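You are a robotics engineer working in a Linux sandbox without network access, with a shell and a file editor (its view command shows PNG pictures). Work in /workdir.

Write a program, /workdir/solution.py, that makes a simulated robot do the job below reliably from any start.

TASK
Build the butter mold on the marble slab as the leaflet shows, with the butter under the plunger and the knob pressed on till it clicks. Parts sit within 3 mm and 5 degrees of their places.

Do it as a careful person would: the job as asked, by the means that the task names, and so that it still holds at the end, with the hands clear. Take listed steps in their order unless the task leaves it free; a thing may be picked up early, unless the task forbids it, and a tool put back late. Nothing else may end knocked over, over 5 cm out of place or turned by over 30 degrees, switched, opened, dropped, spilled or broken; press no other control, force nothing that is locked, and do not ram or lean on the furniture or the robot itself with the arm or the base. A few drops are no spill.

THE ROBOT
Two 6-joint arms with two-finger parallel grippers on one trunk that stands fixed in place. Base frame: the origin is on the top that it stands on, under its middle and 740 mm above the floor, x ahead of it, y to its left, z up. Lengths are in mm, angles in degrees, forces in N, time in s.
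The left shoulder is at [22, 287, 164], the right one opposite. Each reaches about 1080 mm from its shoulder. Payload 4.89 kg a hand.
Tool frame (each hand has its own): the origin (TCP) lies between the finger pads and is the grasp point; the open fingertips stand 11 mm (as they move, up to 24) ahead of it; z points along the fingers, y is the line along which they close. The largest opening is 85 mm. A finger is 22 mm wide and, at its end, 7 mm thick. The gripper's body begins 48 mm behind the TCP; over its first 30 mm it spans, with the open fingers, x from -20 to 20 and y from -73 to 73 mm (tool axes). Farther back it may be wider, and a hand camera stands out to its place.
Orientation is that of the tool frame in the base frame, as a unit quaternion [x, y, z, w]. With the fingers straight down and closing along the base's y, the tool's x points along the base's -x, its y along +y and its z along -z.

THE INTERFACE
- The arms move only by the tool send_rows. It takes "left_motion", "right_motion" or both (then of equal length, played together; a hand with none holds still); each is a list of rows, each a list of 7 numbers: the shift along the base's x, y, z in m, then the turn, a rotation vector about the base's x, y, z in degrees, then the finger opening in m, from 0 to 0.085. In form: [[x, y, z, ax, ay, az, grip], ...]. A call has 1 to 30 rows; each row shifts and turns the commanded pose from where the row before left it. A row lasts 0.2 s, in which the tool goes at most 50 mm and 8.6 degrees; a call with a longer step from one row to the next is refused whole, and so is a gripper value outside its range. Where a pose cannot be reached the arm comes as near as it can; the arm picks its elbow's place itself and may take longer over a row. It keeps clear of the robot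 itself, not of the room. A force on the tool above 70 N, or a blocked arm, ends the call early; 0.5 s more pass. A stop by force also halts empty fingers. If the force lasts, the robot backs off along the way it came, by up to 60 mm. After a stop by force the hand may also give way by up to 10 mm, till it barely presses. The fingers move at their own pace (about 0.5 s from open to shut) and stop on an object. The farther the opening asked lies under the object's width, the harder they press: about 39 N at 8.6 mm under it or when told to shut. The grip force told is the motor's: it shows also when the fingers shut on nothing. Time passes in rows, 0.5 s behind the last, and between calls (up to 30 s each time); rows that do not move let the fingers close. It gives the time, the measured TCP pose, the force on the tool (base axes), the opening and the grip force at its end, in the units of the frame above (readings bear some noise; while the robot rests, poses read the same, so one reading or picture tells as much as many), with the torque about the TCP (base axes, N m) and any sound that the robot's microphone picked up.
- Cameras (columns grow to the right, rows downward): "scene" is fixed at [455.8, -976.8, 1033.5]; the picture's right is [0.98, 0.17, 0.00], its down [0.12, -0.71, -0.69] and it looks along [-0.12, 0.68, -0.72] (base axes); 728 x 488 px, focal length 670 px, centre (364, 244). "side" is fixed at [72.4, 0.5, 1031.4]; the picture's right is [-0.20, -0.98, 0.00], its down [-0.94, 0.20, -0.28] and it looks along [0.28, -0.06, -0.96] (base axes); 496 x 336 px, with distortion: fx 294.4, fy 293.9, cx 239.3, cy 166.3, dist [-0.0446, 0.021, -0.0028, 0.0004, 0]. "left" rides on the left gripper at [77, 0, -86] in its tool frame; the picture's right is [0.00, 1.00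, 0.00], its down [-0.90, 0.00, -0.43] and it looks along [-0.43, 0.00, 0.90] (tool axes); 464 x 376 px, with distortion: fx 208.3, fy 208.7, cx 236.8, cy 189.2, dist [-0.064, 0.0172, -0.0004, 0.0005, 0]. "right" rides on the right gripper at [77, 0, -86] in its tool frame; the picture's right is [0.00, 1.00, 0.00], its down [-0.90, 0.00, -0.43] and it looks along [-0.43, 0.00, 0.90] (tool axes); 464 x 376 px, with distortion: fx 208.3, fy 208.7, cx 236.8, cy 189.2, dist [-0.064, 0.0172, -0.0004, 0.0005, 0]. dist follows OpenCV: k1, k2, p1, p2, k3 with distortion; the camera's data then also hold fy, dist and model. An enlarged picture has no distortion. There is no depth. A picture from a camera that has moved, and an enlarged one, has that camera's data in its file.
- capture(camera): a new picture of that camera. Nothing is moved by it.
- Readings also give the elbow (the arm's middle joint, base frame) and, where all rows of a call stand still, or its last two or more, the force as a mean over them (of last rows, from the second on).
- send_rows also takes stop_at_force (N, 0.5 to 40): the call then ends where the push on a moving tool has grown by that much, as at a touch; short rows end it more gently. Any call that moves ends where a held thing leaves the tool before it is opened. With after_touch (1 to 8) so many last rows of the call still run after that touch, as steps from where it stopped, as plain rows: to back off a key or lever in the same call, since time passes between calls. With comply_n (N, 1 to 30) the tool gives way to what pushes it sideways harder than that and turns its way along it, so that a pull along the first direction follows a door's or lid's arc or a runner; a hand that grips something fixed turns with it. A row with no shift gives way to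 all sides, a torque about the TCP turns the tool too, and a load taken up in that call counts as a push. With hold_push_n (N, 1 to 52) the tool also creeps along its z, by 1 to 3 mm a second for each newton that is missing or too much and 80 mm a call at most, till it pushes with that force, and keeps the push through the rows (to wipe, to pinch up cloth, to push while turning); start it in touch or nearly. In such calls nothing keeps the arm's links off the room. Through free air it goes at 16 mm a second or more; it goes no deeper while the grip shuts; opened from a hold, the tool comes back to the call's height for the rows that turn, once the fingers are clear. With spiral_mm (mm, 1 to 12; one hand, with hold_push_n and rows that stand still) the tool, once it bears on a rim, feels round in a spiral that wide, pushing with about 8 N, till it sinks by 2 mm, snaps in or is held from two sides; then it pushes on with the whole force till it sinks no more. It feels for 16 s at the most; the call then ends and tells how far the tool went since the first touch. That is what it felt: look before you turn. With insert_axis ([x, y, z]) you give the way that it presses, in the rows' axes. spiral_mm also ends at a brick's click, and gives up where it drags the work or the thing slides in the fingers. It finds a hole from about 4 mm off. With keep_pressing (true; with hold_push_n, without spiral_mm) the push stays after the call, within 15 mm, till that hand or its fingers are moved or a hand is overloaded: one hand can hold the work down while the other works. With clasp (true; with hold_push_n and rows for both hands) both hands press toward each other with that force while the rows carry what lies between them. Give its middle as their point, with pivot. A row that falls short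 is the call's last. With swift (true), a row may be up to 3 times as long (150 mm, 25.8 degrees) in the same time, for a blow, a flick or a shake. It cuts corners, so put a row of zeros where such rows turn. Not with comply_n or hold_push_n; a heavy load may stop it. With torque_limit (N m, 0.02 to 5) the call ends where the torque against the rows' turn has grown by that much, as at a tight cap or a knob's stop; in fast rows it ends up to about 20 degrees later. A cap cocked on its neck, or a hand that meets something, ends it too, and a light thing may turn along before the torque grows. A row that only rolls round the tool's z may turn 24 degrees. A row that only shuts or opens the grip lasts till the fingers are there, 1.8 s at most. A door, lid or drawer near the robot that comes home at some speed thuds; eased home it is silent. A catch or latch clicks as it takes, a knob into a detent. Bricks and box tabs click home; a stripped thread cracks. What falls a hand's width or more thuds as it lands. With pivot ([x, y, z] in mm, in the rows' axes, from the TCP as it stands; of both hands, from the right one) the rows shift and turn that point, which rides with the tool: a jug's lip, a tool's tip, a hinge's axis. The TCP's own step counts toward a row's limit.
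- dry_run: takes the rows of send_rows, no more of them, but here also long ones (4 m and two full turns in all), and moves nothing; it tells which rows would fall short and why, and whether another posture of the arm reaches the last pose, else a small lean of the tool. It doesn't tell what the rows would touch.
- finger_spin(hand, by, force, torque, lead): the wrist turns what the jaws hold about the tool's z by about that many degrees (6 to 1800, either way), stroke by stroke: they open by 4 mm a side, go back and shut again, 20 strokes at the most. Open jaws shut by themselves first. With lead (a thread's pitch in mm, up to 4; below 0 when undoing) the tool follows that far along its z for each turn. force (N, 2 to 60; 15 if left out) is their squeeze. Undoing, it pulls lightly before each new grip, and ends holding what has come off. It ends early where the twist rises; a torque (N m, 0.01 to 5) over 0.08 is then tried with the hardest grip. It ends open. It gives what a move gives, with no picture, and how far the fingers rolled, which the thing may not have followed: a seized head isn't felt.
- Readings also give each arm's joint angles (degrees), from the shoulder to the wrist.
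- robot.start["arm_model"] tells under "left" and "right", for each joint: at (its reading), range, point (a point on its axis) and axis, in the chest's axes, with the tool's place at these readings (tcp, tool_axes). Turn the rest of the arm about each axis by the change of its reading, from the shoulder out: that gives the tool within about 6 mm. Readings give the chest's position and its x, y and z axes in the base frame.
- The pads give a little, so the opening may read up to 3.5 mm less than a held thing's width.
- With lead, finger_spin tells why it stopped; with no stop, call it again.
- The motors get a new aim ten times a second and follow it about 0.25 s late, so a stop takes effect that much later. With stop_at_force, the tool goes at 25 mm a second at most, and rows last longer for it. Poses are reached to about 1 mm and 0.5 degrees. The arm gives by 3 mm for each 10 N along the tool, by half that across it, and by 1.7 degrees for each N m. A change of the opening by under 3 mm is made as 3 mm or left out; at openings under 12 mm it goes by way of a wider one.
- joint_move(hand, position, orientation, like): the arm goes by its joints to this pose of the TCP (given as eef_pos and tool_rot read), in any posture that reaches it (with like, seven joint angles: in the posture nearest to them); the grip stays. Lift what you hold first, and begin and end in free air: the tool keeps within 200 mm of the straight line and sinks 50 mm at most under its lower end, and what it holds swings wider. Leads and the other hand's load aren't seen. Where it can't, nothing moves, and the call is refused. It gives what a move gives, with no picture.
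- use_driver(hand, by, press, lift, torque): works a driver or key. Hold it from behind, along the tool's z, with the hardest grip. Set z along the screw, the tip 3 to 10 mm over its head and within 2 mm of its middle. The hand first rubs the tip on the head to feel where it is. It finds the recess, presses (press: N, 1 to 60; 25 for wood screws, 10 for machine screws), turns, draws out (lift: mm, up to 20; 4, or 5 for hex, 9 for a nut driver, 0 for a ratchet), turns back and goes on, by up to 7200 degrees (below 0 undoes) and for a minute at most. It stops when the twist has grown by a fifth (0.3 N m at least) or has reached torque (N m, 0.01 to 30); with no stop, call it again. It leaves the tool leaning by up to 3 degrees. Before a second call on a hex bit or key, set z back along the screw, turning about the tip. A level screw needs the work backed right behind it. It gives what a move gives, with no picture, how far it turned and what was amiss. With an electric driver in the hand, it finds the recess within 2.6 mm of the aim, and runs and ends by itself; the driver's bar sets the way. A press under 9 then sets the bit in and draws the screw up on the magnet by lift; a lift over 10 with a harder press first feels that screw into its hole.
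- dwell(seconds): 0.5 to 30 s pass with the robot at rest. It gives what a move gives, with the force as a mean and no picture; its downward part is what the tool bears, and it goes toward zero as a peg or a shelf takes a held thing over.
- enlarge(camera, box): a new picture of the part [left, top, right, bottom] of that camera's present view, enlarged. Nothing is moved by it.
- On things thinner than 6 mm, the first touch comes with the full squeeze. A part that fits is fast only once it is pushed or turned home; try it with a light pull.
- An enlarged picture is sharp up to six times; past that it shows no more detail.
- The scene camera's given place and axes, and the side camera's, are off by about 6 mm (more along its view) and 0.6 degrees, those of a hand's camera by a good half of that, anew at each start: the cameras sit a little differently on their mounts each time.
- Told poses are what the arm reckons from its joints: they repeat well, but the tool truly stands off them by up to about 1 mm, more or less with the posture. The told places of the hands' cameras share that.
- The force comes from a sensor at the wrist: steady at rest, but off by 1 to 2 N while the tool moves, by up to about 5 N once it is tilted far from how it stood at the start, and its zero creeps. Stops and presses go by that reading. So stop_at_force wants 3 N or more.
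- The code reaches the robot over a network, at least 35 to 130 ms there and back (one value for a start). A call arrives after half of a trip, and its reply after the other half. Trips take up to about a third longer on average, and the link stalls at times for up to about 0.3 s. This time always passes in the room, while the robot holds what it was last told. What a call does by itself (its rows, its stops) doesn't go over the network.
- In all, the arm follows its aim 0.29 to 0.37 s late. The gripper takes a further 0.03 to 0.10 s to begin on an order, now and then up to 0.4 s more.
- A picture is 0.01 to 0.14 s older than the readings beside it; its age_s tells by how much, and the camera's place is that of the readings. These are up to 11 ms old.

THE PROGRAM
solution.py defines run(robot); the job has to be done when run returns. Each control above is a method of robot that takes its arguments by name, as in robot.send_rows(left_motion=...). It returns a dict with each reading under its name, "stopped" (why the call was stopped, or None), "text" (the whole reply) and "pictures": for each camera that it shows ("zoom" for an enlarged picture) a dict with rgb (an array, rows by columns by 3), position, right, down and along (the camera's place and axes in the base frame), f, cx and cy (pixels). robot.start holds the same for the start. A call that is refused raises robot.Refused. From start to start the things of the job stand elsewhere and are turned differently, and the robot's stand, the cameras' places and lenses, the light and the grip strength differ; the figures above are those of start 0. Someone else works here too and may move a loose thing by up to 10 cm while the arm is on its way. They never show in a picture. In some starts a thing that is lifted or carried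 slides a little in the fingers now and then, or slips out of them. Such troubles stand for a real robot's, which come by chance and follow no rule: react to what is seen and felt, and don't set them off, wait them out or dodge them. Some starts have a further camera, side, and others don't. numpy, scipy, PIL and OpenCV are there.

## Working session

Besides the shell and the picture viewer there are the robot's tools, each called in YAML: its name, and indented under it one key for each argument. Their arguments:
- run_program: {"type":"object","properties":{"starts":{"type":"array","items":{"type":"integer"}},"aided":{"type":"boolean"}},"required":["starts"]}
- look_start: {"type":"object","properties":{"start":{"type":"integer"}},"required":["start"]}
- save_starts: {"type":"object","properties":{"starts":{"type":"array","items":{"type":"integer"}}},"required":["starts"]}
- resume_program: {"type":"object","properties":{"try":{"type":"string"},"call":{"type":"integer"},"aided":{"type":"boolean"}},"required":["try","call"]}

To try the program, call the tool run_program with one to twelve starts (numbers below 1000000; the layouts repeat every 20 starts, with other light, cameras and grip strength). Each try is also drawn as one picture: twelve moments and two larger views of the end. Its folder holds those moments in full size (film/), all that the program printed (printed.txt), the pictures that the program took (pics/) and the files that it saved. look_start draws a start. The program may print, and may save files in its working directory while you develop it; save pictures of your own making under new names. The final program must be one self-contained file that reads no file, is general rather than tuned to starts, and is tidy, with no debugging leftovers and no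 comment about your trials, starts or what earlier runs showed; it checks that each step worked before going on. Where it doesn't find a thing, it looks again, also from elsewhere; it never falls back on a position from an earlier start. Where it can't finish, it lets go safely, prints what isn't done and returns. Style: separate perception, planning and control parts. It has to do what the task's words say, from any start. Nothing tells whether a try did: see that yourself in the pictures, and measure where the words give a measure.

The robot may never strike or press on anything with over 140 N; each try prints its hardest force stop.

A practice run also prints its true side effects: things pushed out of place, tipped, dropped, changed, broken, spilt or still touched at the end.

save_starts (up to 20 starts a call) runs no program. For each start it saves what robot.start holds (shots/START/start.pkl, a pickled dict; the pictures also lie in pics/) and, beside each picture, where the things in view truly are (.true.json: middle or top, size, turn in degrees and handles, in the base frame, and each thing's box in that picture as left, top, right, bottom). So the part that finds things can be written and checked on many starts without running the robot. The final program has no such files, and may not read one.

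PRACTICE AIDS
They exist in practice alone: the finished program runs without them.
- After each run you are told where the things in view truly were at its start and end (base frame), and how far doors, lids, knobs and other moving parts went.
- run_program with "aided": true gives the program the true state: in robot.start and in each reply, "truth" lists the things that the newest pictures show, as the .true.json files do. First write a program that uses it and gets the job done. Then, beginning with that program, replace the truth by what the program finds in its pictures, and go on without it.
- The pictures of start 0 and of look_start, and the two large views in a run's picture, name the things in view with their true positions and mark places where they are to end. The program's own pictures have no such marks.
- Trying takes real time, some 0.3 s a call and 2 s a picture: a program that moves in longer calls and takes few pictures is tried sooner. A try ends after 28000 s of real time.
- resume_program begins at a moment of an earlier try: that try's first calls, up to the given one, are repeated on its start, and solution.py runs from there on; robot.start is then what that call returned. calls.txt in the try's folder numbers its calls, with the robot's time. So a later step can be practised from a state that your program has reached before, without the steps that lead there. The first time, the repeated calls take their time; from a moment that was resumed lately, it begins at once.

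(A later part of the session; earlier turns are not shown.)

```bash
cd /workdir && cat src/20_perception.py
```

```text
# ======================================================================================
# Perception
# ======================================================================================

# Each material's brightness range, and its redness and yellowness at the brightness levels.
LEVELS = (12, 35, 80, 140, 210)
MATERIALS = {
    "light": ((18, 255), (0.24, 0.23, 0.18, 0.14, 0.08), (0.39, 0.39, 0.30, 0.24, 0.18)),
    "dark": ((0, 140), (0.50, 0.43, 0.36, 0.28, 0.25), (0.42, 0.39, 0.23, 0.17, 0.15)),
    "butter": ((30, 255), (0.18, 0.17, 0.15, 0.11, 0.05), (0.60, 0.60, 0.59, 0.55, 0.40)),
    "white": ((95, 255), (0.09, 0.09, 0.05, 0.02, 0.00), (0.13, 0.13, 0.06, 0.02, 0.00)),
    "green": ((0, 150), (-0.11, -0.15, -0.17, -0.18, -0.18), (0.19, 0.13, 0.07, 0.05, 0.05)),
    "table": ((0, 120), (0.21, 0.19, 0.14, 0.12, 0.12), (0.18, 0.16, 0.09, 0.08, 0.08)),
    "grey": ((0, 95), (0.05, 0.05, 0.05, 0.05, 0.05), (0.05, 0.05, 0.05, 0.05, 0.05)),
}
# How far a fit may move a pose: shifts along and turns about x, y and z.
FREE = np.array([20, 20, 20, 20, 20, 20.0])
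GROUNDED = np.array([20, 20, 0.6, 20, 20, 20])
LEVEL = np.array([20, 20, 0.01, 0.01, 0.01, 20])
SNUG = np.array([0.2, 0.2, 0.2, 0.2, 0.2, 0.2])
FIXED = np.full(6, 0.001)
ARM_ERROR = np.array([0.5, 0.5, 0.5, 0.1, 0.1, 0.1])
MOUNT_ERROR = np.array([3, 3, 6, 0.3, 0.3, 0.3])
COARSE, FINE = (9, 7, 5, 3.5, 2.5, 1.5, 1), (3.5, 2.5, 1.5, 1, 0.7)
# A fit that may have caught on the wrong edges is begun again from these offsets.
LEANS = [turn(axis, lean) for axis in "xy" for lean in (-7, 7)]
SIDESTEPS = [shift(x, y, 0) for x in (0, -12, 12) for y in (0, -10, 10)]
SEEN, SURE, PLAIN = 0.42, 0.55, 0.7     # agreements: found, confirmed, beyond doubt


def best_of(results):
    """The result with the highest score, which is its first entry."""
    return max(results, key=lambda result: result[0])


def materials_of(rgb):
    """For each material, the pixels that look most like it."""
    red, green, blue = np.log(rgb + 6).transpose(2, 0, 1)
    misfits = []
    for (darkest, brightest), redness, yellowness in MATERIALS.values():
        a = red - green - np.interp(rgb[..., 1], LEVELS, redness)
        b = green - blue - np.interp(rgb[..., 1], LEVELS, yellowness)
        light = green - green.clip(np.log(darkest + 6), np.log(brightest + 6))
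        misfits.append(a * a - 1.3 * a * b + b * b + 0.1 * light * light)
    best = np.argmin(misfits, axis=0)
    return {name: best == index for index, name in enumerate(MATERIALS)}


def white_balance(rgb):
    """The gains that make the brightest things, the slab and the leaflet, a light grey."""
    pixels = rgb.reshape(-1, 3)[rgb.max(2).ravel() < 252]
    return 200 / np.median(pixels[pixels.min(1) >= np.percentile(pixels.min(1), 96)], axis=0)


class View:
    """A hand camera's picture, with the camera's pose and the robot's parts that block it."""

    def __init__(self, picture, gains, mount, screens):
        axes = np.array([picture["right"], picture["down"], picture["along"]]).T
        self.mounted = pose(Rotation.from_matrix(axes).as_matrix(), picture["position"]) @ mount
        self.pose, self.screens = self.mounted, screens
        self.focal, self.middle = picture["f"], np.array([picture["cx"], picture["cy"]]) - 0.5
        self.rgb = cv2.GaussianBlur((picture["rgb"] * gains).astype(np.float32), (0, 0), 0.8)
        self.size = np.array(self.rgb.shape[1::-1])
        self.masks = materials_of(self.rgb)

    @property
    def eye(self):
        return self.pose[:3, 3]

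    def project(self, points):
        local = apply(inverse(self.pose), points)
        return self.middle + self.focal * local[..., :2] / np.maximum(local[..., 2:], 1)

    def scale(self, point):
        """Pixels per millimetre at the point."""
        return self.focal / max(apply(inverse(self.pose), point)[2], 30)

    def rays(self, pixels):
        """The pixels' directions in the camera's frame."""
        flat = (np.asarray(pixels) - self.middle) / self.focal
        return np.concatenate([flat, np.ones_like(flat[..., :1])], -1)

    def onto_level(self, pixels, height):
        rays = self.rays(pixels) @ self.pose[:3, :3].T
        return self.eye + rays * (height - self.eye[2]) / np.minimum(rays[..., 2:], -1e-3)

    def frames(self, points):
        pixels = self.project(points)
        return np.all((pixels > 3) & (pixels < self.size - 4), axis=1)

    def shows(self, points, others):
        """Which points lie in the picture with no other thing in front of them."""
        shown = self.frames(points)
        for things, swell in ((self.screens, 1.5), (others, -1.0)):
            for thing in things:
                shown[shown] = ~thing.hides(points[shown], self.eye, swell)
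        return shown

    def outlines(self, thing, colour=None):
        """The outline of each of the thing's solids, as far as it lies ahead, in pixels."""
        found = []
        for solid in thing.shape.solids:
            corners = apply(inverse(self.pose) @ thing.pose, solid.corners)
            ahead, behind = corners[corners[:, 2] > 20], corners[corners[:, 2] <= 20][:, None]
            if len(ahead) and colour in (None, solid.colour):
                cuts = ahead + (behind - ahead) * (ahead[:, 2:] - 20) / (ahead - behind)[..., 2:]
                pixels = self.project(apply(self.pose, np.r_[ahead, cuts.reshape(-1, 3)]))
                found.append(cv2.convexHull(pixels.astype(np.float32))[:, 0])
        return found

    def cover(self, things, colour=None):
        return painted([outline for thing in things for outline in self.outlines(thing, colour)],
                       self.size)


def painted(outlines, size):
    mask = np.zeros(size[::-1], np.uint8)
    for outline in outlines:
        cv2.fillConvexPoly(mask, (outline * 8).round().astype(np.int32), 1, shift=3)
    return mask


def grown(mask, pixels):
    """The mask widened by so many pixels, or narrowed where they are below zero."""
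    kernel = cv2.getStructuringElement(cv2.MORPH_ELLIPSE, (2 * int(np.ceil(abs(pixels))) + 1,) * 2)
    return (cv2.dilate if pixels > 0 else cv2.erode)(mask.astype(np.uint8), kernel) > 0


def sampled(image, pixels):
    x, y = pixels.astype(np.float32).transpose(2, 0, 1)
    return cv2.remap(image, x, y, cv2.INTER_LINEAR, borderMode=cv2.BORDER_REPLICATE)


@dataclass
class Matches:
    """Marks of a shape, and for each the plane through the eye in which its edge was seen."""
    marks: np.ndarray
    planes: np.ndarray
    weights: np.ndarray
    offsets: np.ndarray


def match_edges(thing, view, scenery, reach):
    """Looks across each visible edge of the thing for the nearest strong change of colour."""
    shape, others = thing.shape, [other for other in scenery if other is not thing]
    toward = apply(inverse(thing.pose), view.eye) - shape.marks
    left, right = (toward * shape.left).sum(1) > 0, (toward * shape.right).sum(1) > 0
    keep = (left != right) | (left & shape.sharp & (reach < 6))
    keep[keep] = view.shows(apply(thing.pose, shape.marks[keep]), others)
    keep[keep] = ~thing.hides(apply(thing.pose, shape.marks[keep]), view.eye, -0.25)
    if keep.sum() < 5:
        return None
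    marks, on_outline = shape.marks[keep], (left != right)[keep]
    pixels, onward, outward = (view.project(apply(thing.pose, marks + 0.1 * step)) for step in
                               (0, shape.tangents[keep], (shape.left + shape.right)[keep]))
    along = unit(onward - pixels)
    across = along[:, ::-1] * [-1, 1]
    across *= np.where((across * (outward - pixels)).sum(1) < 0, -1, 1)[:, None]

    scale = view.scale(thing.centre)
    span = max(2.0, reach * scale)
    steps = np.arange(-np.ceil(span) - 2, np.ceil(span) + 2.1, 0.5)
    lines = pixels[:, None] + steps[:, None] * across[:, None]
    colours = sum(sampled(view.rgb, lines + side * along[:, None]) for side in (-1.5, 0, 1.5)) / 3
    own = sampled(view.masks[shape.colour].astype(np.float32), lines)
    change = length(colours[:, 2:] - colours[:, :-2])
    before, peak, after = change[:, 2:-4], change[:, 3:-3], change[:, 4:-2]
    leaving = (own[:, :-8] - own[:, 8:]).clip(0, 1) * on_outline[:, None]
    scores = (np.sqrt(peak) * (peak >= before) * (peak >= after) * (peak > 3)
              * np.exp(-(steps[4:-4] / span) ** 2) * (1 + min(reach, 4) * leaving))
    best = np.arange(len(marks)), scores.argmax(1)
    before, peak, after = before[best], peak[best], after[best]
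    offsets = steps[4:-4][best[1]] + 0.25 * (
        (before - after) / np.minimum(before - 2 * peak + after, -1e-6)).clip(-1, 1)
    found = pixels + offsets[:, None] * across
    planes = unit(np.cross(view.rays(found), view.rays(found + along)))
    return Matches(marks, planes, (scores[best] > 0) * np.minimum(peak / 12, 1), offsets / scale)


def fit(freedoms, views, scenery, reaches, mount_freedom=FIXED):
    """Moves the things, each within its freedom, until their edges lie on those in the views.

    Each view's camera gives a little too. Gives the change of the mount that all views share.
    """
    things = list(freedoms)
    spreads = np.array([*freedoms.values(), *[ARM_ERROR] * len(views), mount_freedom], float)
    moved, columns = np.zeros(spreads.shape), np.arange(spreads.size).reshape(-1, 6)
    for view in views:
        view.pose = view.mounted
    for reach in reaches:
        found = [(index, slot, view, match_edges(thing, view, scenery, reach))
                 for index, thing in enumerate(things)
                 for slot, view in enumerate(views, len(things))]
        for _ in range(3):
            normal, gradient = np.diag(spreads.ravel() ** -2), (moved / spreads ** 2).ravel()
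            for index, slot, view, matches in found:
                if matches is not None:
                    errors, weights, by_thing, by_camera = misfit(things[index], view, matches, reach)
                    slopes = np.c_[by_thing, by_camera, by_camera]
                    used = columns[[index, slot, -1]].ravel()
                    normal[np.ix_(used, used)] += (slopes.T * weights) @ slopes
                    gradient[used] += slopes.T @ (weights * errors)
            step = -np.linalg.solve(normal, gradient).reshape(-1, 6)
            moved += step
            for thing, six in zip(things, step):
                thing.pose = shift(*thing.centre) @ twist(six) @ shift(*-thing.centre) @ thing.pose
            for view, six in zip(views, moved[len(things):]):
                view.pose = view.mounted @ twist(moved[-1] + six)
    return twist(moved[-1])


def misfit(thing, view, matches, reach):
    """Each mark's distance from its plane, its weight, and how thing and camera change it."""
    scale, points = view.scale(thing.centre), apply(thing.pose, matches.marks)
    local, planes = apply(inverse(view.pose), points), matches.planes @ view.pose[:3, :3].T
    errors = (local * matches.planes).sum(1)
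    leeway = max(reach / 4, 0.5 / scale)
    return (errors, matches.weights / (1 + (errors / leeway) ** 2) * min(scale / 2, 1) ** 2,
            np.c_[planes, np.radians(np.cross(points - thing.centre, planes))],
            -np.c_[matches.planes, np.radians(np.cross(local, matches.planes))])


def colours_met(thing, view, scenery):
    """For each point inside the thing that the view shows, whether it has the right colour."""
    others, met = [other for other in scenery if other is not thing], []
    for solid in thing.shape.solids:
        points = apply(thing.pose, solid.inside)
        x, y = view.project(points[view.shows(points, others)]).round().astype(int).T
        met += list(view.masks[solid.colour][y, x])
    return met


def agreement(thing, views, scenery):
    """From 0 to 1, how well the edges and the colours in the views bear the thing's pose out."""
    scores, weights = [0], [20]
    for view in views:
        matches, colours = match_edges(thing, view, scenery, 1.0), colours_met(thing, view, scenery)
        if matches is not None and colours:
            close = abs(matches.offsets) < max(0.7, 1 / view.scale(thing.centre))
            scores.append(np.mean(close & (matches.weights > 0.3)) * np.mean(colours) ** 0.5)
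            weights.append(4 * len(matches.marks))
    return np.average(scores, weights=weights) * (thing.corners[:, 2].min() > -6)


def gone_from(view, things, scenery):
    """The things of which the view should show much, but whose colour is not there."""
    shown = [(thing, colours_met(thing, view, scenery)) for thing in things]
    return [thing for thing, met in shown if np.mean(met or [1]) < 0.45
            and len(met) > 0.4 * sum(len(solid.inside) for solid in thing.shape.solids)]


def evidence_for(colour, view, known, wall):
    """Per pixel: 1 for that colour, -1 for the background, 0 where known things are in the way."""
    evidence = np.where(view.masks[colour], 1, -1).astype(np.float32)
    ground = view.onto_level(np.dstack(np.meshgrid(*map(np.arange, view.size))), 20)
    evidence[(ground[..., 0] > wall) | (ground[..., 0] < -80) | (abs(ground[..., 1]) > 600)] = -1
    explained = view.cover(known, colour) | view.cover(view.screens)
    explained |= view.cover([thing for thing in known if thing.shape is LEAFLET])
    evidence[grown(explained, 3 * view.scale(view.onto_level(view.size / 2, 20)))] = 0
    return cv2.GaussianBlur(evidence, (0, 0), 0.8)


def blobs_in(evidence, least_area):
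    """The middles of the larger patches of the colour."""
    patches = grown(grown(evidence > 0, -1), 2).astype(np.uint8)
    _, _, stats, middles = cv2.connectedComponentsWithStats(patches)
    areas = stats[1:, cv2.CC_STAT_AREA]
    return [middles[1 + index] for index in np.argsort(-areas)[:6] if areas[index] > least_area]


def slide_outline(thing, view, evidence, reach):
    """Slides the thing's outline over the evidence: the best score, and its middle's pixel then."""
    scale = view.scale(thing.centre)
    shrink = min(1.0, 26 / (thing.shape.radius * scale))
    outlines = [outline * shrink for outline in view.outlines(thing, thing.shape.colour)]
    if not outlines:
        return 0, view.project(thing.centre)
    rim, slack = max(2, 5 * scale * shrink), int(reach * scale * shrink) + 1
    corner = np.floor(np.concatenate(outlines).min(0) - rim - 1)
    size = (np.concatenate(outlines).max(0) + rim + 3 - corner).astype(int).clip(max=300)
    inside = painted([outline - corner for outline in outlines], size) > 0
    around = grown(inside, rim) & ~inside
    template = inside / max(inside.sum(), 1) - around / max(around.sum(), 1)
    patch = cv2.warpAffine(evidence, np.c_[np.eye(2) * shrink, slack - corner],
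                           tuple(map(int, size + 2 * slack)))
    _, score, _, place = cv2.minMaxLoc(cv2.matchTemplate(patch, template.astype(np.float32),
                                                         cv2.TM_CCORR))
    return score / 2, view.project(thing.centre) + (np.array(place) - slack) / shrink


def crossing(views, pixels, height):
    """The point nearest to the pixels' rays; with only one ray, the height decides."""
    matrix, vector = 0.01 * np.outer(UP, UP), 0.01 * height * UP
    for view, pixel in zip(views, pixels):
        ray = unit(view.pose[:3, :3] @ view.rays(pixel))
        aside = np.eye(3) - np.outer(ray, ray)
        matrix, vector = matrix + aside, vector + aside @ view.eye
    return np.linalg.solve(matrix, vector)


@functools.lru_cache(maxsize=None)
def lying_poses(shape, askew):
    """The ways in which the shape rests, or may lie askew, with its middle over the origin."""
    turns = [turn("z", yaw) @ rest for rest in shape.rests for yaw in range(0, 360, 10)]
    if askew:
        turns = ALL_TURNS
    same, kept = shape.symmetries[:, :3, :3], []
    least = 1 + 2 * np.cos(np.radians(22 if askew else 8))
    for turned in turns:
        if not kept or np.einsum("kij,sij->ks", np.array(kept)[:, :3, :3],
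                                 turned[:3, :3] @ same).max() < least:
            kept.append(turned)
    return [shape.grounded(turned) for turned in kept]


def poses_under(shape, view, pixel, support, askew=False):
    """Poses of the shape on a support of that height, with its middle at the pixel."""
    for lying in lying_poses(shape, askew):
        x, y, _ = view.onto_level(pixel, support + apply(lying, shape.centre)[2])
        yield shift(x, y, support) @ lying


def best_guesses(shape, guesses, views, evidences, count):
    """Slides each guess onto the colour in the views; gives the best ones that differ."""
    tried = []
    for guess in guesses:
        thing = Thing(shape, guess)
        height = thing.centre[2]
        for reach in (max(15, 0.6 * shape.radius), 6):
            scores, pixels = zip(*(slide_outline(thing, view, evidence, reach)
                                   for view, evidence in zip(views, evidences)))
            thing.pose = shift(*(crossing(views, pixels, height) - thing.centre)) @ thing.pose
        tried.append((np.mean(scores), thing))
    kept = []
    for score, thing in sorted(tried, key=lambda pair: -pair[0]):
        if len(kept) < count and all(distance > 15 or degrees > 24 for distance, degrees in
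                                     (thing.deviation(other) for _, other in kept)):
            kept.append((score, thing.pose))
    return kept


def best_fit(thing, guesses, views, scenery, freedom=FREE):
    """Fits the thing from each guess and leaves it at the best; gives that fit's agreement."""
    def attempt(guess, reaches):
        thing.pose = guess
        fit({thing: freedom}, views, scenery, reaches)
        return agreement(thing, views, scenery), thing.pose

    results = [attempt(guess, COARSE) for guess in guesses]
    score, best = best_of(results)
    if 0.25 < score < 0.8:
        middle = shift(*thing.shape.centre)
        results += [attempt(best @ middle @ nudge @ inverse(middle), COARSE[1:])
                    for nudge in (SIDESTEPS if freedom is LEVEL else LEANS)]
    return attempt(best_of(results)[1], FINE)[0]


def supports_under(scene, view, pixel):
    """The heights of what a part at that pixel may lie on: the table or a board, and the mold."""
    heights = [height for height in (28, 80) if any(
        thing.distance(view.onto_level([pixel], height + 10), 30)[0] < 30
        and thing.corners[:, 2].max() > height - 3 for thing in scene.mold)]
    return [6] + heights


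def locate(thing, views, scene):
    """Fits a thing that lies about where it is thought to, perhaps turned; gives the agreement."""
    shape, expected = thing.shape, thing.pose
    known = [other for other in scene.things if other is not thing]
    evidences = [evidence_for(shape.colour, view, known, scene.wall) for view in views]
    pixel, support = views[0].project(thing.centre), thing.corners[:, 2].min()
    results = []
    for askew in (False, True) if shape.grips else (False,):
        guesses = best_guesses(shape, poses_under(shape, views[0], pixel, support, askew),
                               views, evidences, 5)
        score = best_fit(thing, [expected] + [guess for _, guess in guesses], views, known,
                         FREE if shape.grips else LEVEL)
        results.append((score, thing.pose))
        if score > PLAIN:
            break
    score, thing.pose = best_of(results)
    return score


def fit_mount(slab, views, scenery):
    """Fits the slab and the mount of the views' camera; gives the agreement and that change."""
    results, rough = [], slab.pose
    for sidestep in SIDESTEPS:
        slab.pose = rough @ sidestep
        change = fit({slab: LEVEL}, views, scenery, (14, 12, *COARSE, 1), MOUNT_ERROR)
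        results.append((agreement(slab, views, scenery), slab.pose, change))
    score, slab.pose, change = best_of(results)
    return score, change


def slid_poses(tool, hold):
    """Poses into which a held part may have slid or swung between the pads."""
    return [tool @ shift(0, 0, 12 + depth) @ turn("y", swing) @ shift(0, 0, -12) @ hold
            for depth in (0, 11, 22, 32) for swing in (-45, -30, -15, 0, 15, 30, 45)]


def leaflet_in(views):
    """Finds the leaflet by its foot, a long step from the table to white paper; or None."""
    across = np.linspace(-200, 200, 21)
    paper = [(x, y, 1.7 * x) for x in (4, 10) for y in across]
    table = [(-x, y, 0) for x in (4, 12) for y in across]
    beside = [(x, side * y, 1.7 * x) for x in (4, 8, 12) for y in (218, 230) for side in (1, -1)]
    signs = np.repeat([1, -1], [len(paper), len(table + beside)])
    places = np.array(list(itertools.product(range(300, 720, 4), range(-300, 300, 8), [0])))
    tried = []
    for yaw in range(-24, 25, 3):
        probes = places[:, None] + apply(turn("z", yaw), paper + table + beside)
        votes = 0
        for view in views:
            evidence = np.where(view.masks["white"], 1, -1) * (1 - view.cover(view.screens))
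            votes += sampled(np.pad(evidence, 1).astype(np.float32), view.project(probes) + 1)
        scores = np.sign(votes) @ signs / len(signs)
        tried.append((scores.max(), yaw, places[scores.argmax()]))
    score, yaw, place = best_of(tried)
    return Thing(LEAFLET, shift(*place) @ turn("z", yaw)) if score > 0.6 else None
```

```bash
cd /workdir && sed -n 1,330p src/30_planning.py
```

```text
# ======================================================================================
# Planning
# ======================================================================================

HANDS = ("right", "left")
OTHER = {"right": "left", "left": "right"}
# The left arm is the mirror image of the right one.
MIRROR = {"right": np.array([1.0, 1.0, 1.0]), "left": np.array([1.0, -1.0, 1.0])}
SHOULDER = np.array([60.0, -420.0, 164.0])
UPPER_ARM, FOREARM, WRIST_SIDE, WRIST_AHEAD, HAND_LENGTH = 425, 392, 134, 100, 242
# Joint ranges, less a reserve and less the postures in which the wrist or the elbow is singular.
JOINT_RANGE = np.array([[-100, 120], [-72, 105], [15, 161], [-60, 267], [22, 158], [-170, 170]])
LINK_RADII = np.array([75, 60, 60, 50, 55, 38, 40, 40, 40])
ALL_LINKS = np.arange(9)
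WIDE_OPEN = 85.0
SELF_MARGIN = 37
MARGIN_BETWEEN_ARMS = 75
TRAVEL_MARGIN = 14
SLIDE_MARGIN = 20
TRAVEL_FLOOR = 62       # with the margin, this clears any loose part, wherever it has been put
MEETING_SPOTS = ((330, 0, 260), (270, 0, 230), (380, 0, 340))
REARED_JOINTS = np.array([25, -18, 72, 100, 90, 0])
HOME = {"right": shift(300, -250, 350) @ DOWN, "left": shift(300, 330, 350) @ DOWN}


def joints_for(hand, tools):
    """Inverse kinematics in the arm's usual posture; NaN where a pose is out of reach."""
    x, _, z, tcp = (np.reshape(tools, (-1, 4, 4))[:, :3] * MIRROR[hand][:, None]).transpose(2, 0, 1)
    wrist = tcp - HAND_LENGTH * z - SHOULDER
    with np.errstate(invalid="ignore"):
        pan = np.arctan2(wrist[:, 1], wrist[:, 0]) - np.arcsin(WRIST_SIDE / length(wrist[:, :2]))
        out = np.c_[np.cos(pan), np.sin(pan), 0 * pan]
        side = np.cross(UP, out)
        ahead = unit(np.cross(z, side))
        far, high = ((wrist - WRIST_AHEAD * ahead) * out).sum(1), (wrist - WRIST_AHEAD * ahead) @ UP
        elbow = np.arccos((far ** 2 + high ** 2 - UPPER_ARM ** 2 - FOREARM ** 2)
                          / (2 * UPPER_ARM * FOREARM))
    lift = np.arctan2(far, high) - np.arctan2(FOREARM * np.sin(elbow),
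                                              UPPER_ARM + FOREARM * np.cos(elbow))
    pitch = lift + elbow + np.arctan2(ahead @ UP, (ahead * out).sum(1))
    swing = np.radians(angle(z, side))
    roll = np.arctan2((np.cross(-ahead, x) * z).sum(1), -(ahead * x).sum(1))
    return np.degrees(np.c_[pan, lift, elbow, pitch, swing, roll])


def arm_at(hand, joints):
    """Forward kinematics: the tool poses, and both ends of each link's capsule."""
    pan, lift, elbow, pitch, swing, roll = np.radians(np.reshape(joints, (-1, 6))).T[..., None]
    out = np.c_[np.cos(pan), np.sin(pan), 0 * pan]
    side = np.cross(UP, out)
    upper, fore, ahead = (np.sin(a) * out + np.cos(a) * UP
                          for a in (lift, lift + elbow, lift + elbow - pitch + np.pi / 2))
    z = np.cos(swing) * side - np.sin(swing) * np.cross(ahead, side)
    x = -np.cos(roll) * ahead - np.sin(roll) * np.cross(z, ahead)
    shoulder = SHOULDER + 0 * out
    bend = shoulder + UPPER_ARM * upper + 7 * side
    end = bend + FOREARM * fore
    wrist = end + (WRIST_SIDE - 7) * side + WRIST_AHEAD * ahead
    links = np.array([
        (shoulder - 160 * UP, shoulder - 100 * UP), (shoulder - 100 * UP, shoulder + 20 * UP),
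        (shoulder + 38 * side, shoulder + 158 * side),
        (shoulder + 138 * side, shoulder + 138 * side + 400 * upper),
        (bend + 10 * side, bend + 140 * side), (bend, end), (end - 20 * side, end + 120 * side),
        (wrist - 110 * ahead, wrist + 10 * ahead), (wrist - 20 * z, wrist + 100 * z)])
    x, z, tcp = (vector * MIRROR[hand] for vector in (x, z, wrist + HAND_LENGTH * z))
    tools = np.tile(np.eye(4), (len(x), 1, 1))
    tools[:, :3] = np.stack([x, np.cross(z, x), z, tcp], 2)
    return tools, links.transpose(2, 0, 1, 3) * MIRROR[hand]


def in_range(joints):
    return np.all((joints > JOINT_RANGE[:, 0]) & (joints < JOINT_RANGE[:, 1]), axis=-1)


def carried(tools, points):
    """The points of the tool frame at each of the tool poses."""
    return points @ tools[:, :3, :3].transpose(0, 2, 1) + tools[:, None, :3, 3]


def link_balls(links, which):
    """Balls that fill the chosen links: their centres and radii."""
    parts = np.linspace(0, 1, 9)[:, None]
    centres = links[:, which, None, 0] * (1 - parts) + links[:, which, None, 1] * parts
    return centres.reshape(len(links), -1, 3), np.repeat(LINK_RADII[which], len(parts))


def hand_balls(tools, opening):
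    """Balls that fill the gripper: their centres and radii."""
    half, tip = opening / 2, fingertip_reach(opening)
    balls = np.array([(0, 0, -120, 42), (0, 0, -90, 42), (82, 0, -99, 20), (55, 0, -108, 16),
                      (0, 0, -55, 24), (-47, 0, -103, 16)]
                     + [ball for s in (1, -1) for ball in (
                         (0, s * (40 + half / 4), -58, 23), (0, s * (half + 10), tip - 38, 17),
                         (0, s * (half + 6), tip - 11, 12))])
    return carried(tools, balls[:, :3]), balls[:, 3]


def joined(*groups):
    return np.concatenate([g[0] for g in groups], 1), np.concatenate([g[1] for g in groups])


def gap_to_links(balls, links, which):
    """For each posture, the least gap between the balls and the chosen links."""
    start = links[:, None, which, 0]
    axis = links[:, None, which, 1] - start
    offset = balls[0][:, :, None] - start
    along = ((offset * axis).sum(-1) / (axis * axis).sum(-1)).clip(0, 1)
    gaps = length(offset - along[..., None] * axis) - balls[1][:, None] - LINK_RADII[which]
    return gaps.min((1, 2))


def reachable(hand, tools, opening):
    """Which tool poses the arm can take without coming near itself or near another posture."""
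    joints = joints_for(hand, tools)
    wrists = tools[:, :3, 3] - HAND_LENGTH * tools[:, :3, 2] - SHOULDER * MIRROR[hand]
    good = in_range(joints) & (length(wrists[:, :2]) > WRIST_SIDE + 25)
    if good.any():
        tools, links = arm_at(hand, joints[good])
        fist = hand_balls(tools, opening)
        good[good] = np.minimum.reduce([
            gap_to_links(joined(link_balls(links, [6, 7, 8]), fist), links, [0, 1, 2, 3]),
            gap_to_links(link_balls(links, [5]), links, [0, 1, 2]),
            gap_to_links(fist, links, [5])]) > SELF_MARGIN
    return good


@dataclass
class Stance:
    """A hand's pose and opening, and the thing it holds with that thing's pose in the tool."""
    hand: str
    tool: np.ndarray
    opening: float
    load: Thing = None
    hold: np.ndarray = field(default_factory=lambda: np.eye(4))

    def fingers(self, with_housing=True):
        return Thing(gripper(round(self.opening), with_housing), self.tool)

    def links(self):
        return arm_at(self.hand, joints_for(self.hand, self.tool))[1]

    def limbs(self, count):
        """The arm's first links as things that hide what lies behind them."""
        things = []
        for (start, end), radius in zip(self.links[0, :count], LINK_RADII):
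            along = Rotation.align_vectors([end - start], [UP])[0].as_matrix()
            things.append(Thing(rod(radius, round(length(end - start))), pose(along, start)))
        return things


def resting(hand):
    return Stance(hand, HOME[hand], WIDE_OPEN)


def reared(hand):
    """The arm drawn up high, which lets the other one work close to its base."""
    return Stance(hand, arm_at(hand, REARED_JOINTS)[0][0], WIDE_OPEN)


def screens(stance, other):
    """The parts of the robot that may block the view of the stance's camera."""
    return [stance.fingers(with_housing=False), other.fingers()] + stance.limbs(6) + other.limbs(9)


class Space:
    """The free space of one arm among the things, beside the other arm in any of its stances."""

    def __init__(self, scene, stance, others, moved=None):
        """Moved maps things to poses at which they are to be thought of instead."""
        self.scene, self.stance, self.others = scene, stance, others
        self.things = [Thing(thing.shape, (moved or {}).get(thing, thing.pose))
                       for thing in scene.things if thing is not stance.load]
        self.things += [other.fingers() for other in others]

    def room(self, points, horizon, floor=0):
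        """How far the points are from the floor, the wall and the things."""
        distances = [thing.distance(points, horizon) for thing in self.things]
        return np.min(distances + [points[:, 2] - floor, self.scene.wall - points[:, 0]], axis=0)

    def clears(self, tools, skin, margin, floor):
        return all(self.room(carried(some, skin).reshape(-1, 3), margin + 1, floor).min() >= margin
                   for some in np.array_split(tools, len(tools) // 8 + 1))

    def fits(self, tools, margin, floor=0):
        """Whether the arm can take all these poses, the gripper keeping the margin."""
        hand, opening = self.stance.hand, self.stance.opening
        tools = np.reshape(tools, (-1, 4, 4))
        joints = joints_for(hand, tools)
        if not reachable(hand, tools, opening).all() or np.any(abs(np.diff(joints, axis=0)) > 30):
            return False
        links = arm_at(hand, joints)[1]
        arm = link_balls(links, ALL_LINKS[2:])
        for other in self.others:
            if gap_to_links(arm, other.links, ALL_LINKS).min() < MARGIN_BETWEEN_ARMS or min(
                    gap_to_links(hand_balls(tools, opening), other.links, ALL_LINKS).min(),
                    gap_to_links(hand_balls(other.tool[None], other.opening), links, ALL_LINKS).min()
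            ) < SELF_MARGIN:
                return False
        if np.any(self.room(arm[0].reshape(-1, 3), 80) < np.tile(arm[1], len(tools)) + 18):
            return False
        return self.clears(tools, gripper(round(opening)).skin, margin, floor)

    def is_open(self, tools, margin=TRAVEL_MARGIN):
        """Whether hand and load can travel through these poses, high over all loose parts."""
        tools, stance = np.reshape(tools, (-1, 4, 4)), self.stance
        if not self.fits(tools, margin, TRAVEL_FLOOR):
            return False
        if stance.load is None:
            return True
        skin = apply(stance.hold, stance.load.shape.skin)
        balls = carried(tools, skin[::5]), np.zeros(len(skin[::5]))
        own = arm_at(stance.hand, joints_for(stance.hand, tools))[1]
        gaps = [gap_to_links(balls, other.links, ALL_LINKS).min() for other in self.others]
        return (min(gap_to_links(balls, own, ALL_LINKS[:7]).min(), *gaps) > 15
                and self.clears(tools, skin, margin + SLIDE_MARGIN, TRAVEL_FLOOR - SLIDE_MARGIN))

    def leg(self, start, end):
        """A free way between two poses: straight if it can be, else along the joints."""
        hand = self.stance.hand
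        first, last = joints_for(hand, [start, end])
        count = int(max(abs(last - first).max() / 2.5, length(end[:3, 3] - start[:3, 3]) / 15)) + 2
        parts = np.linspace(0, 1, count)[:, None]
        by_joints = arm_at(hand, first + (last - first) * parts)[0]
        straight = by_joints.copy()
        straight[:, :3, 3] = start[:3, 3] + (end[:3, 3] - start[:3, 3]) * parts
        for way in (straight, by_joints):
            if self.is_open(way[1:], TRAVEL_MARGIN - 4):
                return way
        return None

    def open_stops(self, goal):
        """Poses in the open over, round and between the hand's pose, the goal and home."""
        hand, start, chance = self.stance.hand, self.stance.tool, self.scene.chance
        ends = joints_for(hand, [start, goal, HOME[hand]])
        joints = chance.normal(chance.dirichlet([0.25] * 3, 150) @ ends, chance.uniform(3, 16, (150, 1)))
        stops = [raised(end, rise) for end in (start, goal) for rise in (30, 70, 130)]
        return list(filter(self.is_open, [*stops, HOME[hand], *arm_at(hand, joints)[0]]))

    def route(self, goal):
        """The shortest free chain of legs to the goal, or None."""
        if not self.is_open(goal, TRAVEL_MARGIN - 4):
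            return None
        stops = [self.stance.tool, goal]
        leg = functools.lru_cache(maxsize=None)(lambda a, b: self.leg(stops[a], stops[b]))
        if leg(0, 1) is None:
            stops += self.open_stops(goal)
        joints = joints_for(self.stance.hand, stops)
        costs = 10 + length(joints[:, None] - joints) ** 1.1
        for _ in range(250):
            before, chain = dijkstra(costs, indices=0, return_predecessors=True)[1], [1]
            while chain[0] > 0:
                chain.insert(0, before[chain[0]])
            if chain[0] < 0:
                break
            pairs = list(zip(chain, chain[1:]))
            blocked = next((pair for pair in pairs if leg(*pair) is None), None)
            if blocked is None:
                return [leg(*pair) for pair in pairs]
            costs[blocked] = np.inf
        return None

    def way_out(self, directions, least, margin):
        """Where a straight way, along the first direction that does, is in the open; or None."""
        stance = self.stance
        for direction in directions:
            ends = np.array([shift(*(distance * direction)) @ stance.tool
                             for distance in range(least, least + 150, 12)])
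            ends = ends[reachable(stance.hand, ends, stance.opening)]
            end = next(filter(self.is_open, ends), None)
            if end is None or not self.fits(line(stance.tool, end), margin):
                continue
            if stance.load is None or direction is UP or self.clears(
                    line(stance.tool, end)[1:], apply(stance.hold, stance.load.shape.skin), 0, 0):
                return end
        return None

    def sees(self, tool, points):
        """The share of the points that nothing hides from the camera at this tool pose."""
        robot = screens(Stance(self.stance.hand, tool, self.stance.opening), self.others[0])
        return 1 - np.any([thing.hides(points, (tool @ CAMERA)[:3, 3], -0.5)
                           for thing in self.things + robot], axis=0).mean()


def bearing(azimuth, slant):
    """The direction that leans by slant from straight up toward the azimuth."""
    return (turn("z", azimuth) @ turn("y", slant))[:3, 2]


def viewpoints(target, direction, distance):
    """Tool poses whose camera looks at the target from that direction, past the fingers."""
    toward = Rotation.align_vectors([direction], [UP])[0].as_matrix()
    aim = pose(toward, target + distance * direction)
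    return np.array([aim @ turn("z", roll) @ DOWN @ turn("y", dip) @ shift(*-CAMERA[:3, 3])
                     for dip in (8, 0) for roll in range(0, 360, 30)])


def sides_to_inspect(earlier):
    """Options for a view of a lying part, from another side than the earlier directions."""
    sides = [(slant, bearing(azimuth, slant)) for azimuth in range(0, 360, 30) for slant in (17, 32)]
    return [(abs(slant - 32) / 20 + sum(max(0, 45 - angle(side, seen)) for seen in earlier) / 8,
             side, 250) for slant, side in sides]


def sides_to_observe(closing):
    """Options for a flat view of a part in the other hand, whose fingers close along that line."""
    return [(abs(slant - 55) / 15 + 1 - abs(bearing(azimuth, 90) @ closing) + farther / 40,
             bearing(azimuth, slant), 260 + farther)
            for azimuth in range(0, 360, 20) for slant in (40, 55, 65) for farther in (0, 60)]


def plan_view(space, target, options, watch=None):
    """A route to the best viewpoint among options of (cost, direction, distance), or None.

    The points to watch should be in plain sight, and a short way for the joints is preferred.
    """
    stance = space.stance
    watch = target[None] if watch is None else watch
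    tools = np.concatenate([viewpoints(target, *option[1:]) for option in options])
    costs = np.repeat([option[0] for option in options], len(tools) // len(options))
    travel = abs(joints_for(stance.hand, tools) - joints_for(stance.hand, stance.tool))
    costs = costs + travel @ [1, 1, 1, 1, 1, 0.5] / 150 + angle(tools[:, :3, 2], -UP) / 60
    usable = np.flatnonzero(in_range(joints_for(stance.hand, tools)))
    usable = usable[reachable(stance.hand, tools[usable], stance.opening)]
    ranked = []
    for index in usable[space.scene.cheapest(costs[usable], 400)]:
        if len(ranked) >= 4 and costs[index] > sorted(ranked)[0][0]:
            break
        if space.is_open(tools[index]):
            ranked.append((costs[index] + 8 * (1 - space.sees(tools[index], watch)), index))
```

```bash
cd /workdir && sed -n 331,603p src/30_planning.py; cat src/40_control.py
```

```text
    for _, index in sorted(ranked)[:6]:
        legs = space.route(tools[index])
        if legs:
            return legs
    return None


@dataclass
class Access:
    """How a hand comes at a part, to take it or to leave it, while the other hand stands by.

    With the fingers at the opening, it moves straight between outside and the tool pose;
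    with the part in its fingers, straight between the tool pose and above.
    """
    tool: np.ndarray
    opening: float
    other: Stance
    outside: np.ndarray
    above: np.ndarray = None


def slants_from_base(stance):
    """Directions that lead up and away from the arm's own base."""
    x, y, _ = stance.tool[:3, 3] - SHOULDER * MIRROR[stance.hand]
    return [bearing(np.degrees(np.arctan2(y, x)) + off, slant)
            for slant in (35, 60) for off in (0, 50, -50)]


def approach(scene, stance, other, margin):
    """How the open fingers get round the load at the stance, or away from it; or None."""
    place = {stance.load: stance.tool @ stance.hold}
    for play in (20, 13, 8):
        opening = min(stance.opening + play, WIDE_OPEN)
        space = Space(scene, Stance(stance.hand, stance.tool, opening), [other], place)
        if space.fits(stance.tool, margin):
            outside = space.way_out([-stance.tool[:3, 2], UP, *slants_from_base(stance)], 45, margin)
            if outside is not None:
                return Access(stance.tool, opening, other, outside)
    return None


def access(scene, stance, other, directions, rise, margin):
    """The approach at the stance, and the load's way out along one of the directions; or None."""
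    way = approach(scene, stance, other, margin)
    above = way and Space(scene, stance, [other]).way_out(directions, rise, margin)
    return None if above is None else replace(way, above=above)


def strain(hand, tools):
    """A cost for each tool pose: it grows with the lean and near the ends of the joints' ranges."""
    joints, lean = joints_for(hand, tools), angle(tools[:, :3, 2], -UP)
    reserve = np.minimum(joints - JOINT_RANGE[:, 0], JOINT_RANGE[:, 1] - joints).min(1)
    cost = lean / 30 + (20 - reserve).clip(min=0) / 6 + abs(joints[:, 5]) / 300
    usable = in_range(joints) & (lean < 100)
    usable[usable] = reachable(hand, tools[usable], 40)
    return np.where(usable, cost, np.inf)


@dataclass
class Goal:
    """The poses of which a part is to get one, on a straight way down from entry above it.

    The fingers stay above the brim; where they have to, they let the part fall the rest.
    """
    poses: np.ndarray
    entry: float
    brim: float = 0.0

    def release(self, target, stance):
        """The stance in which the hand lets its load go."""
        tool = target @ inverse(stance.hold)
        lowest = apply(tool, gripper(round(stance.opening)).corners)[:, 2].min()
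        return replace(stance, tool=raised(tool, max(0, self.brim - lowest)))

    def strains(self, hand, grip_tools):
        """For each grip, the least strain with which the hand could place the part."""
        tools = (self.poses @ grip_tools[:, None]).reshape(-1, 4, 4)
        return strain(hand, tools).reshape(len(grip_tools), -1).min(1)


def seating(scene, step):
    seat = scene.seat(step)
    brim = seat[2, 3] + step.entry + 2 if step.shape is BUTTER else 0
    return Goal(seat @ step.shape.symmetries, step.entry, brim)


def free_spots(scene, part):
    """The roomiest spots on the table and the tray that lie apart and near the slab."""
    spots = [(x, y, 0) for x in range(160, 480, 20) for y in range(-380, 400, 20)]
    for tray in scene.loose(TRAY):
        spots += list(apply(tray.pose, [(x, y, 8) for x in (-40, 0, 40) for y in (10, 40)]))
    spots = np.array(spots, float)
    room = np.min([thing.distance(spots + 2 * UP, 150) for thing in scene.things
                   if thing is not part and thing.shape is not TRAY], axis=0)
    for tray in scene.loose(TRAY):
        room = np.where(spots[:, 2] < 4, np.minimum(room, tray.distance(spots, 150)), room)
    chosen = []
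    for index in np.argsort(length(spots - scene.slab.centre) / 8 - room.clip(max=110)):
        if room[index] > 35 and all(length(spots[index] - spot) > 70 for spot in chosen):
            chosen.append(spots[index])
    return chosen[:7]


def parking(scene, part, rest):
    """The goal of laying the part down on a free spot, in that way of resting."""
    shape, others = part.shape, [thing for thing in scene.things if thing is not part]
    lying = [shift(*spot) @ turn("z", yaw) @ shape.grounded(rest)
             for spot in free_spots(scene, part) for yaw in range(0, 360, 30)]
    clear = [place for place in lying if all(
        thing.distance(apply(raised(place, 9), shape.skin), 9).min() > 8 for thing in others)]
    return Goal((np.reshape(clear, (-1, 1, 4, 4)) @ shape.symmetries).reshape(-1, 4, 4), 5)


@dataclass
class Handover:
    """The taker's stance, and how the fingers of each hand get round the part or away from it."""
    taker: Stance
    giving: Access
    taking: Access


@dataclass
class Delivery:
    """How a held part gets to its target: through the handovers, then by the access."""
    target: np.ndarray
    way: Access
    handovers: tuple = ()


def plan_placing(scene, stance, goal):
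    """The delivery of the held part to the cheapest of the goal's poses; or None."""
    for index in scene.cheapest(strain(stance.hand, goal.poses @ inverse(stance.hold)), 12):
        target = goal.poses[index]
        way = access(scene, goal.release(target, stance), resting(OTHER[stance.hand]), [UP],
                     round(goal.entry) + 20, 1.5)
        if way:
            return Delivery(target, way)
    return None


def holding(hand, part, grip):
    return Stance(hand, part.pose @ grip.tool, grip.width, part, inverse(grip.tool))


@functools.lru_cache(maxsize=None)
def fists_on(shape):
    """For each of the shape's grips, the centres of the open gripper's balls."""
    return np.concatenate([hand_balls(grip.tool[None], grip.width + 10)[0] for grip in shape.grips])


def plan_meeting(scene, giver, taker):
    """The handover at a place in the air where both hands can hold the part; or None."""
    middle = shift(*-giver.load.shape.centre)
    places = np.concatenate([shift(*spot) @ ALL_TURNS @ middle for spot in MEETING_SPOTS])
    costs = sum(strain(stance.hand, places @ inverse(stance.hold)) for stance in (giver, taker))
    for index in scene.cheapest(costs, 20):
        one, two = (replace(stance, tool=places[index] @ inverse(stance.hold))
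                    for stance in (giver, taker))
        taking = approach(scene, two, one, 3)
        giving = taking and approach(scene, one, two, 3)
        if giving and all(Space(scene, stance, [resting(OTHER[stance.hand])]).is_open(stance.tool)
                          for stance in (one, two)):
            return Handover(two, giving, taking)
    return None


def plan_delivery(scene, giver, goal, handovers):
    """The delivery of the held part with so many changes of hands; or None."""
    if not handovers:
        return plan_placing(scene, giver, goal)
    shape, hand = giver.load.shape, OTHER[giver.hand]
    centres, radii = hand_balls(inverse(giver.hold)[None], giver.opening + 10)
    gaps = (length(fists_on(shape)[:, :, None] - centres) - radii - radii[:, None]).min((1, 2))
    costs = np.where(gaps > 0, shape.grip_costs + (10 - gaps).clip(min=0) / 3, np.inf)
    if handovers == 1:
        indices = scene.cheapest(costs + goal.strains(hand, shape.grip_tools), 40)
    else:
        indices = scene.cheapest(costs, 150)[::5]
    for index in indices:
        taker = holding(hand, giver.load, shape.grips[index])
        rest = plan_delivery(scene, taker, goal, handovers - 1)
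        first = rest and plan_meeting(scene, giver, taker)
        if first:
            return replace(rest, handovers=(first, *rest.handovers))
    return None


def finger_room(scene, part, tool, width):
    """How far the fingers, a little open round the part, are from the other things."""
    points = apply(tool, gripper(round(width) + 8, False).skin)
    return min(thing.distance(points, 10).min() for thing in scene.things if thing is not part)


def pickings(scene, parts, goal=None):
    """The stances in which a hand can take one of the parts, with their accesses, cheapest first.

    With a goal, only those from which the hand may reach that too.
    """
    stances, costs = [], []
    for hand, part in itertools.product(HANDS, parts):
        shape = part.shape
        stances += [holding(hand, part, grip) for grip in shape.grips]
        costs += list(strain(hand, part.pose @ shape.grip_tools) + shape.grip_costs
                      + length(part.centre - HOME[hand][:3, 3]) / 200
                      + (goal.strains(hand, shape.grip_tools) if goal else 0))
    ranked = [stances[index] for index in scene.cheapest(np.array(costs))]
    roomy = (stance for stance in ranked if stance.fingers().corners[:, 2].min() > 0.5
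             and finger_room(scene, stance.load, stance.tool, stance.opening) > 1)
    for stand_by, some in zip((resting, reared), itertools.tee(roomy)):
        for stance in some:
            way = access(scene, stance, stand_by(OTHER[stance.hand]),
                         [UP, *slants_from_base(stance)], 30, 1)
            if way:
                yield stance, way


def plan_pick(scene, parts, goal):
    """The stance, the access and the delivery that bring one of the parts to the goal; or None."""
    for handovers, count in ((0, 40), (1, 12), (2, 3)):
        for stance, way in itertools.islice(pickings(scene, parts, None if handovers else goal), count):
            delivery = plan_delivery(scene, stance, goal, handovers)
            if delivery:
                return stance, way, delivery
    return None


def plan_touch(scene, part, opening, leans, travel=np.zeros(3)):
    """The access with which fingertips stand on the part's top and can then travel; or None.

    Gives the hand too. Fingers that are apart should stand in line with the part's length.
    """
    plumb = part.centre + np.arange(80, -30, -0.25)[:, None] * UP
    top = plumb[np.argmax(part.distance(plumb, 1) <= 0)]
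    ways = [grip for yaw in range(0, 180, 15) for grip in grips(opening, top, 0, leans, turn("z", yaw))]
    tools = np.array([grip.tool for grip in ways])
    extra = [grip.cost for grip in ways] - abs(tools[:, :3, 1] @ part.pose[:3, 0]) * opening / 5
    costs = np.array([strain(hand, tools) + strain(hand, shift(*travel) @ tools) + extra
                      for hand in HANDS])
    for side, index in zip(*np.unravel_index(scene.cheapest(costs.ravel(), 150), costs.shape)):
        hand, tool = HANDS[side], tools[index]
        stance, other = Stance(hand, raised(tool, 3), opening), resting(OTHER[hand])
        space = Space(scene, stance, [other])
        if space.fits(line(stance.tool, shift(*travel) @ stance.tool), 0.5):
            outside = space.way_out([UP, *slants_from_base(stance)], 20, 0.5)
            if outside is not None:
                return hand, Access(tool, opening, other, outside)
    return None


def drags_into_the_clear(scene, part):
    """Level ways for a hemmed-in part, first those that leave the most room for a grip."""
    shape, others = part.shape, [thing for thing in scene.things if thing is not part]
    tools = part.pose @ shape.grip_tools
    upright = [index for index in np.argsort(angle(tools[:, :3, 2], -UP) / 5 + shape.grip_costs)
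               if apply(tools[index], gripper(shape.grips[index].width).corners)[:, 2].min() > 0][:24]

    def room(travel):
        points = apply(raised(part.pose, 2.5), shape.skin) + travel
        return min(thing.distance(points, 3).min() for thing in others)

    def merit(travel):
        moved = shift(*travel) @ tools[upright]
        strains = np.min([strain(hand, moved) for hand in HANDS], axis=0).clip(max=12)
        rooms = [finger_room(scene, part, tool, shape.grips[index].width)
                 for tool, index in zip(moved, upright)]
        return (max(np.clip(rooms, -8, 8) - strains) - length(travel) / 50
                - length(part.centre + travel - scene.slab.centre) / 150)

    least, travels = min(0, room(0)) - 1, []
    for azimuth in heading(part.pose) + np.arange(0, 360, 22.5):
        steps = np.arange(5, 141, 5)[:, None] * bearing(azimuth, 90)
        travels += list(itertools.takewhile(lambda travel: room(travel) > least, steps))[1::3]
    return sorted(travels, key=merit, reverse=True)

# ======================================================================================
# Control
# ======================================================================================

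STILL = np.zeros(6)


def steps_between(tools):
    """The shifts and turns, in base axes, that lead from each pose to the next."""
    turns = Rotation.from_matrix(tools[1:, :3, :3] @ tools[:-1, :3, :3].transpose(0, 2, 1))
    return np.c_[np.diff(tools[:, :3, 3], axis=0), turns.as_rotvec(degrees=True)]


class Arms:
    """Sends rows to the robot and keeps its latest readings.

    The joints stick, so a tool comes to rest about half a millimetre off its aim, now to this
    side and now to that. Moves are therefore reckoned from the aim, which readings only refine.
    """

    def __init__(self, robot):
        self.robot = robot
        self.reading = dict(robot.start)
        self.asked = {hand: self.gap(hand) for hand in HANDS}
        self.aims = {hand: self.tool(hand) for hand in HANDS}
        self.clicked = False

    def tool(self, hand):
        return pose(Rotation.from_quat(self.reading[f"{hand}_tool_rot"]).as_matrix(),
                    self.reading[f"{hand}_eef_pos"])

    def gap(self, hand):
        return float(np.clip(self.reading[f"{hand}_finger_gap"], 0, WIDE_OPEN))

    def grips_something(self, hand):
        return self.reading[f"{hand}_gripper_force"] > 1.5 and self.gap(hand) > 4

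    def in_usual_posture(self, hand):
        """Whether the joints stand as the plans reckon for the tool's pose."""
        joints = np.delete(self.reading[f"{hand}_joint angles"], 2)
        return np.all(np.cos(np.radians(joints - joints_for(hand, self.tool(hand)))) > 0.98)

    def order(self, control, **arguments):
        try:
            reply = control(**arguments)
        except self.robot.Refused as refusal:
            raise Trouble(f"a move was refused: {refusal}") from refusal
        self.reading.update(reply)
        self.clicked |= any(text.startswith("heard") and ("click" in text or "snap" in text)
                            for text in reply["text"].splitlines())
        return reply

    def swing_home(self, hand):
        """Takes the arm home by its joints, into the usual posture."""
        self.order(self.robot.joint_move, hand=hand, position=HOME[hand][:3, 3].tolist(),
                   orientation=Rotation.from_matrix(HOME[hand][:3, :3]).as_quat().tolist(),
                   like=np.insert(joints_for(hand, HOME[hand])[0], 2, 0).tolist())
        self.aims[hand] = self.tool(hand)

    def send(self, hand, steps, **options):
        """Runs steps of a shift and a turn in base axes; tells whether a stop ended them."""
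        for first in range(0, len(steps), 30):
            some = np.array(steps[first:first + 30])
            rows = np.c_[some[:, :3] / 1000, some[:, 3:], [self.asked[hand] / 1000] * len(some)]
            reply = self.order(self.robot.send_rows, **{f"{hand}_motion": rows.tolist()}, **options)
            self.follow_aim(hand, some, reply["stopped"])
            if reply["stopped"]:
                return True
        return False

    def follow_aim(self, hand, steps, stopped):
        """Moves the aim along the steps; after a stop, only as far as the tool got."""
        path, tool = [self.aims[hand]], self.tool(hand)
        for step in np.repeat(steps, 8, axis=0) / 8:
            path.append(pose(twist(step)[:3, :3] @ path[-1][:3, :3], path[-1][:3, 3] + step[:3]))
        aim = min(path, key=lambda aim: length(untwist(inverse(aim) @ tool))) if stopped else path[-1]
        off = untwist(inverse(aim) @ tool)
        self.aims[hand] = aim @ twist(off * (0.2 if abs(off).max() < 3 else 1))

    def travel(self, hand, legs, pace=40.0):
        """Follows the legs at the pace (mm a row), pausing so as not to cut their corners."""
        steps = []
        for leg in [np.r_[[self.aims[hand]], legs[0][1:]], *legs[1:]]:
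            fine = steps_between(leg)
            effort = np.maximum(length(fine[:, :3]) / pace, length(fine[:, 3:]) / min(8, pace / 4))
            every = max(1, int(1 / max(effort.max(), 1e-6)))
            stops = leg[np.unique(np.r_[np.arange(0, len(leg), every), len(leg) - 1])]
            steps += [*steps_between(stops), STILL]
        if self.send(hand, steps + [STILL]):
            self.send(hand, [STILL] * 3)
            raise Trouble(f"the {hand} hand was stopped on its way")
        miss = untwist(inverse(legs[-1][-1]) @ self.tool(hand))
        if length(miss[:3]) > 8 or length(miss[3:]) > 3:
            raise Trouble(f"the {hand} hand did not get where it was sent")

    def glide(self, hand, goal, pace=15.0):
        self.travel(hand, [line(self.tool(hand), goal, pace / 2)], pace)

    def feel(self, hand, goal, force, pace=4.0):
        """Goes straight to the goal unless it meets the force; tells whether it did meet it."""
        steps = steps_between(line(self.aims[hand], goal, pace))
        return self.send(hand, steps, stop_at_force=force)

    def push(self, hand, depth):
        """A short push down and back; the arm's spring turns the depth into about 3 N a mm.

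        It aims a little toward the shoulder, because the arm gives outward under the load.
        """
        outward = unit((self.aims[hand][:3, 3] - SHOULDER * MIRROR[hand]) * [1, 1, 0])
        back = np.r_[UP + 0.12 * outward, 0, 0, 0]
        self.send(hand, [-depth * back, STILL, (depth + 10) * back, STILL])

    def ease_in(self, hand):
        """Pushes the held part down lightly, letting chamfers guide it."""
        self.send(hand, [STILL] * 8, hold_push_n=7, comply_n=2, insert_axis=(-UP).tolist())
        self.aims[hand] = self.tool(hand)

    def spiral(self, hand):
        """Lets the held part feel round on a rim until it drops in, and pushes it down."""
        self.send(hand, [STILL] * 3, hold_push_n=9, spiral_mm=3, insert_axis=(-UP).tolist())
        self.aims[hand] = self.tool(hand)

    def rise(self, hand, height):
        self.send(hand, [*steps_between(line(np.eye(4), shift(0, 0, height))), STILL])

    def set_fingers(self, hand, opening):
        opening = float(np.clip(opening, 0, WIDE_OPEN))
        if abs(opening - self.asked[hand]) > 1:
            self.asked[hand] = opening
            self.send(hand, [STILL] * 2)

    def picture(self, hand, box):
        return self.robot.enlarge(camera=hand, box=[int(round(v)) for v in box])["pictures"]["zoom"]
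```

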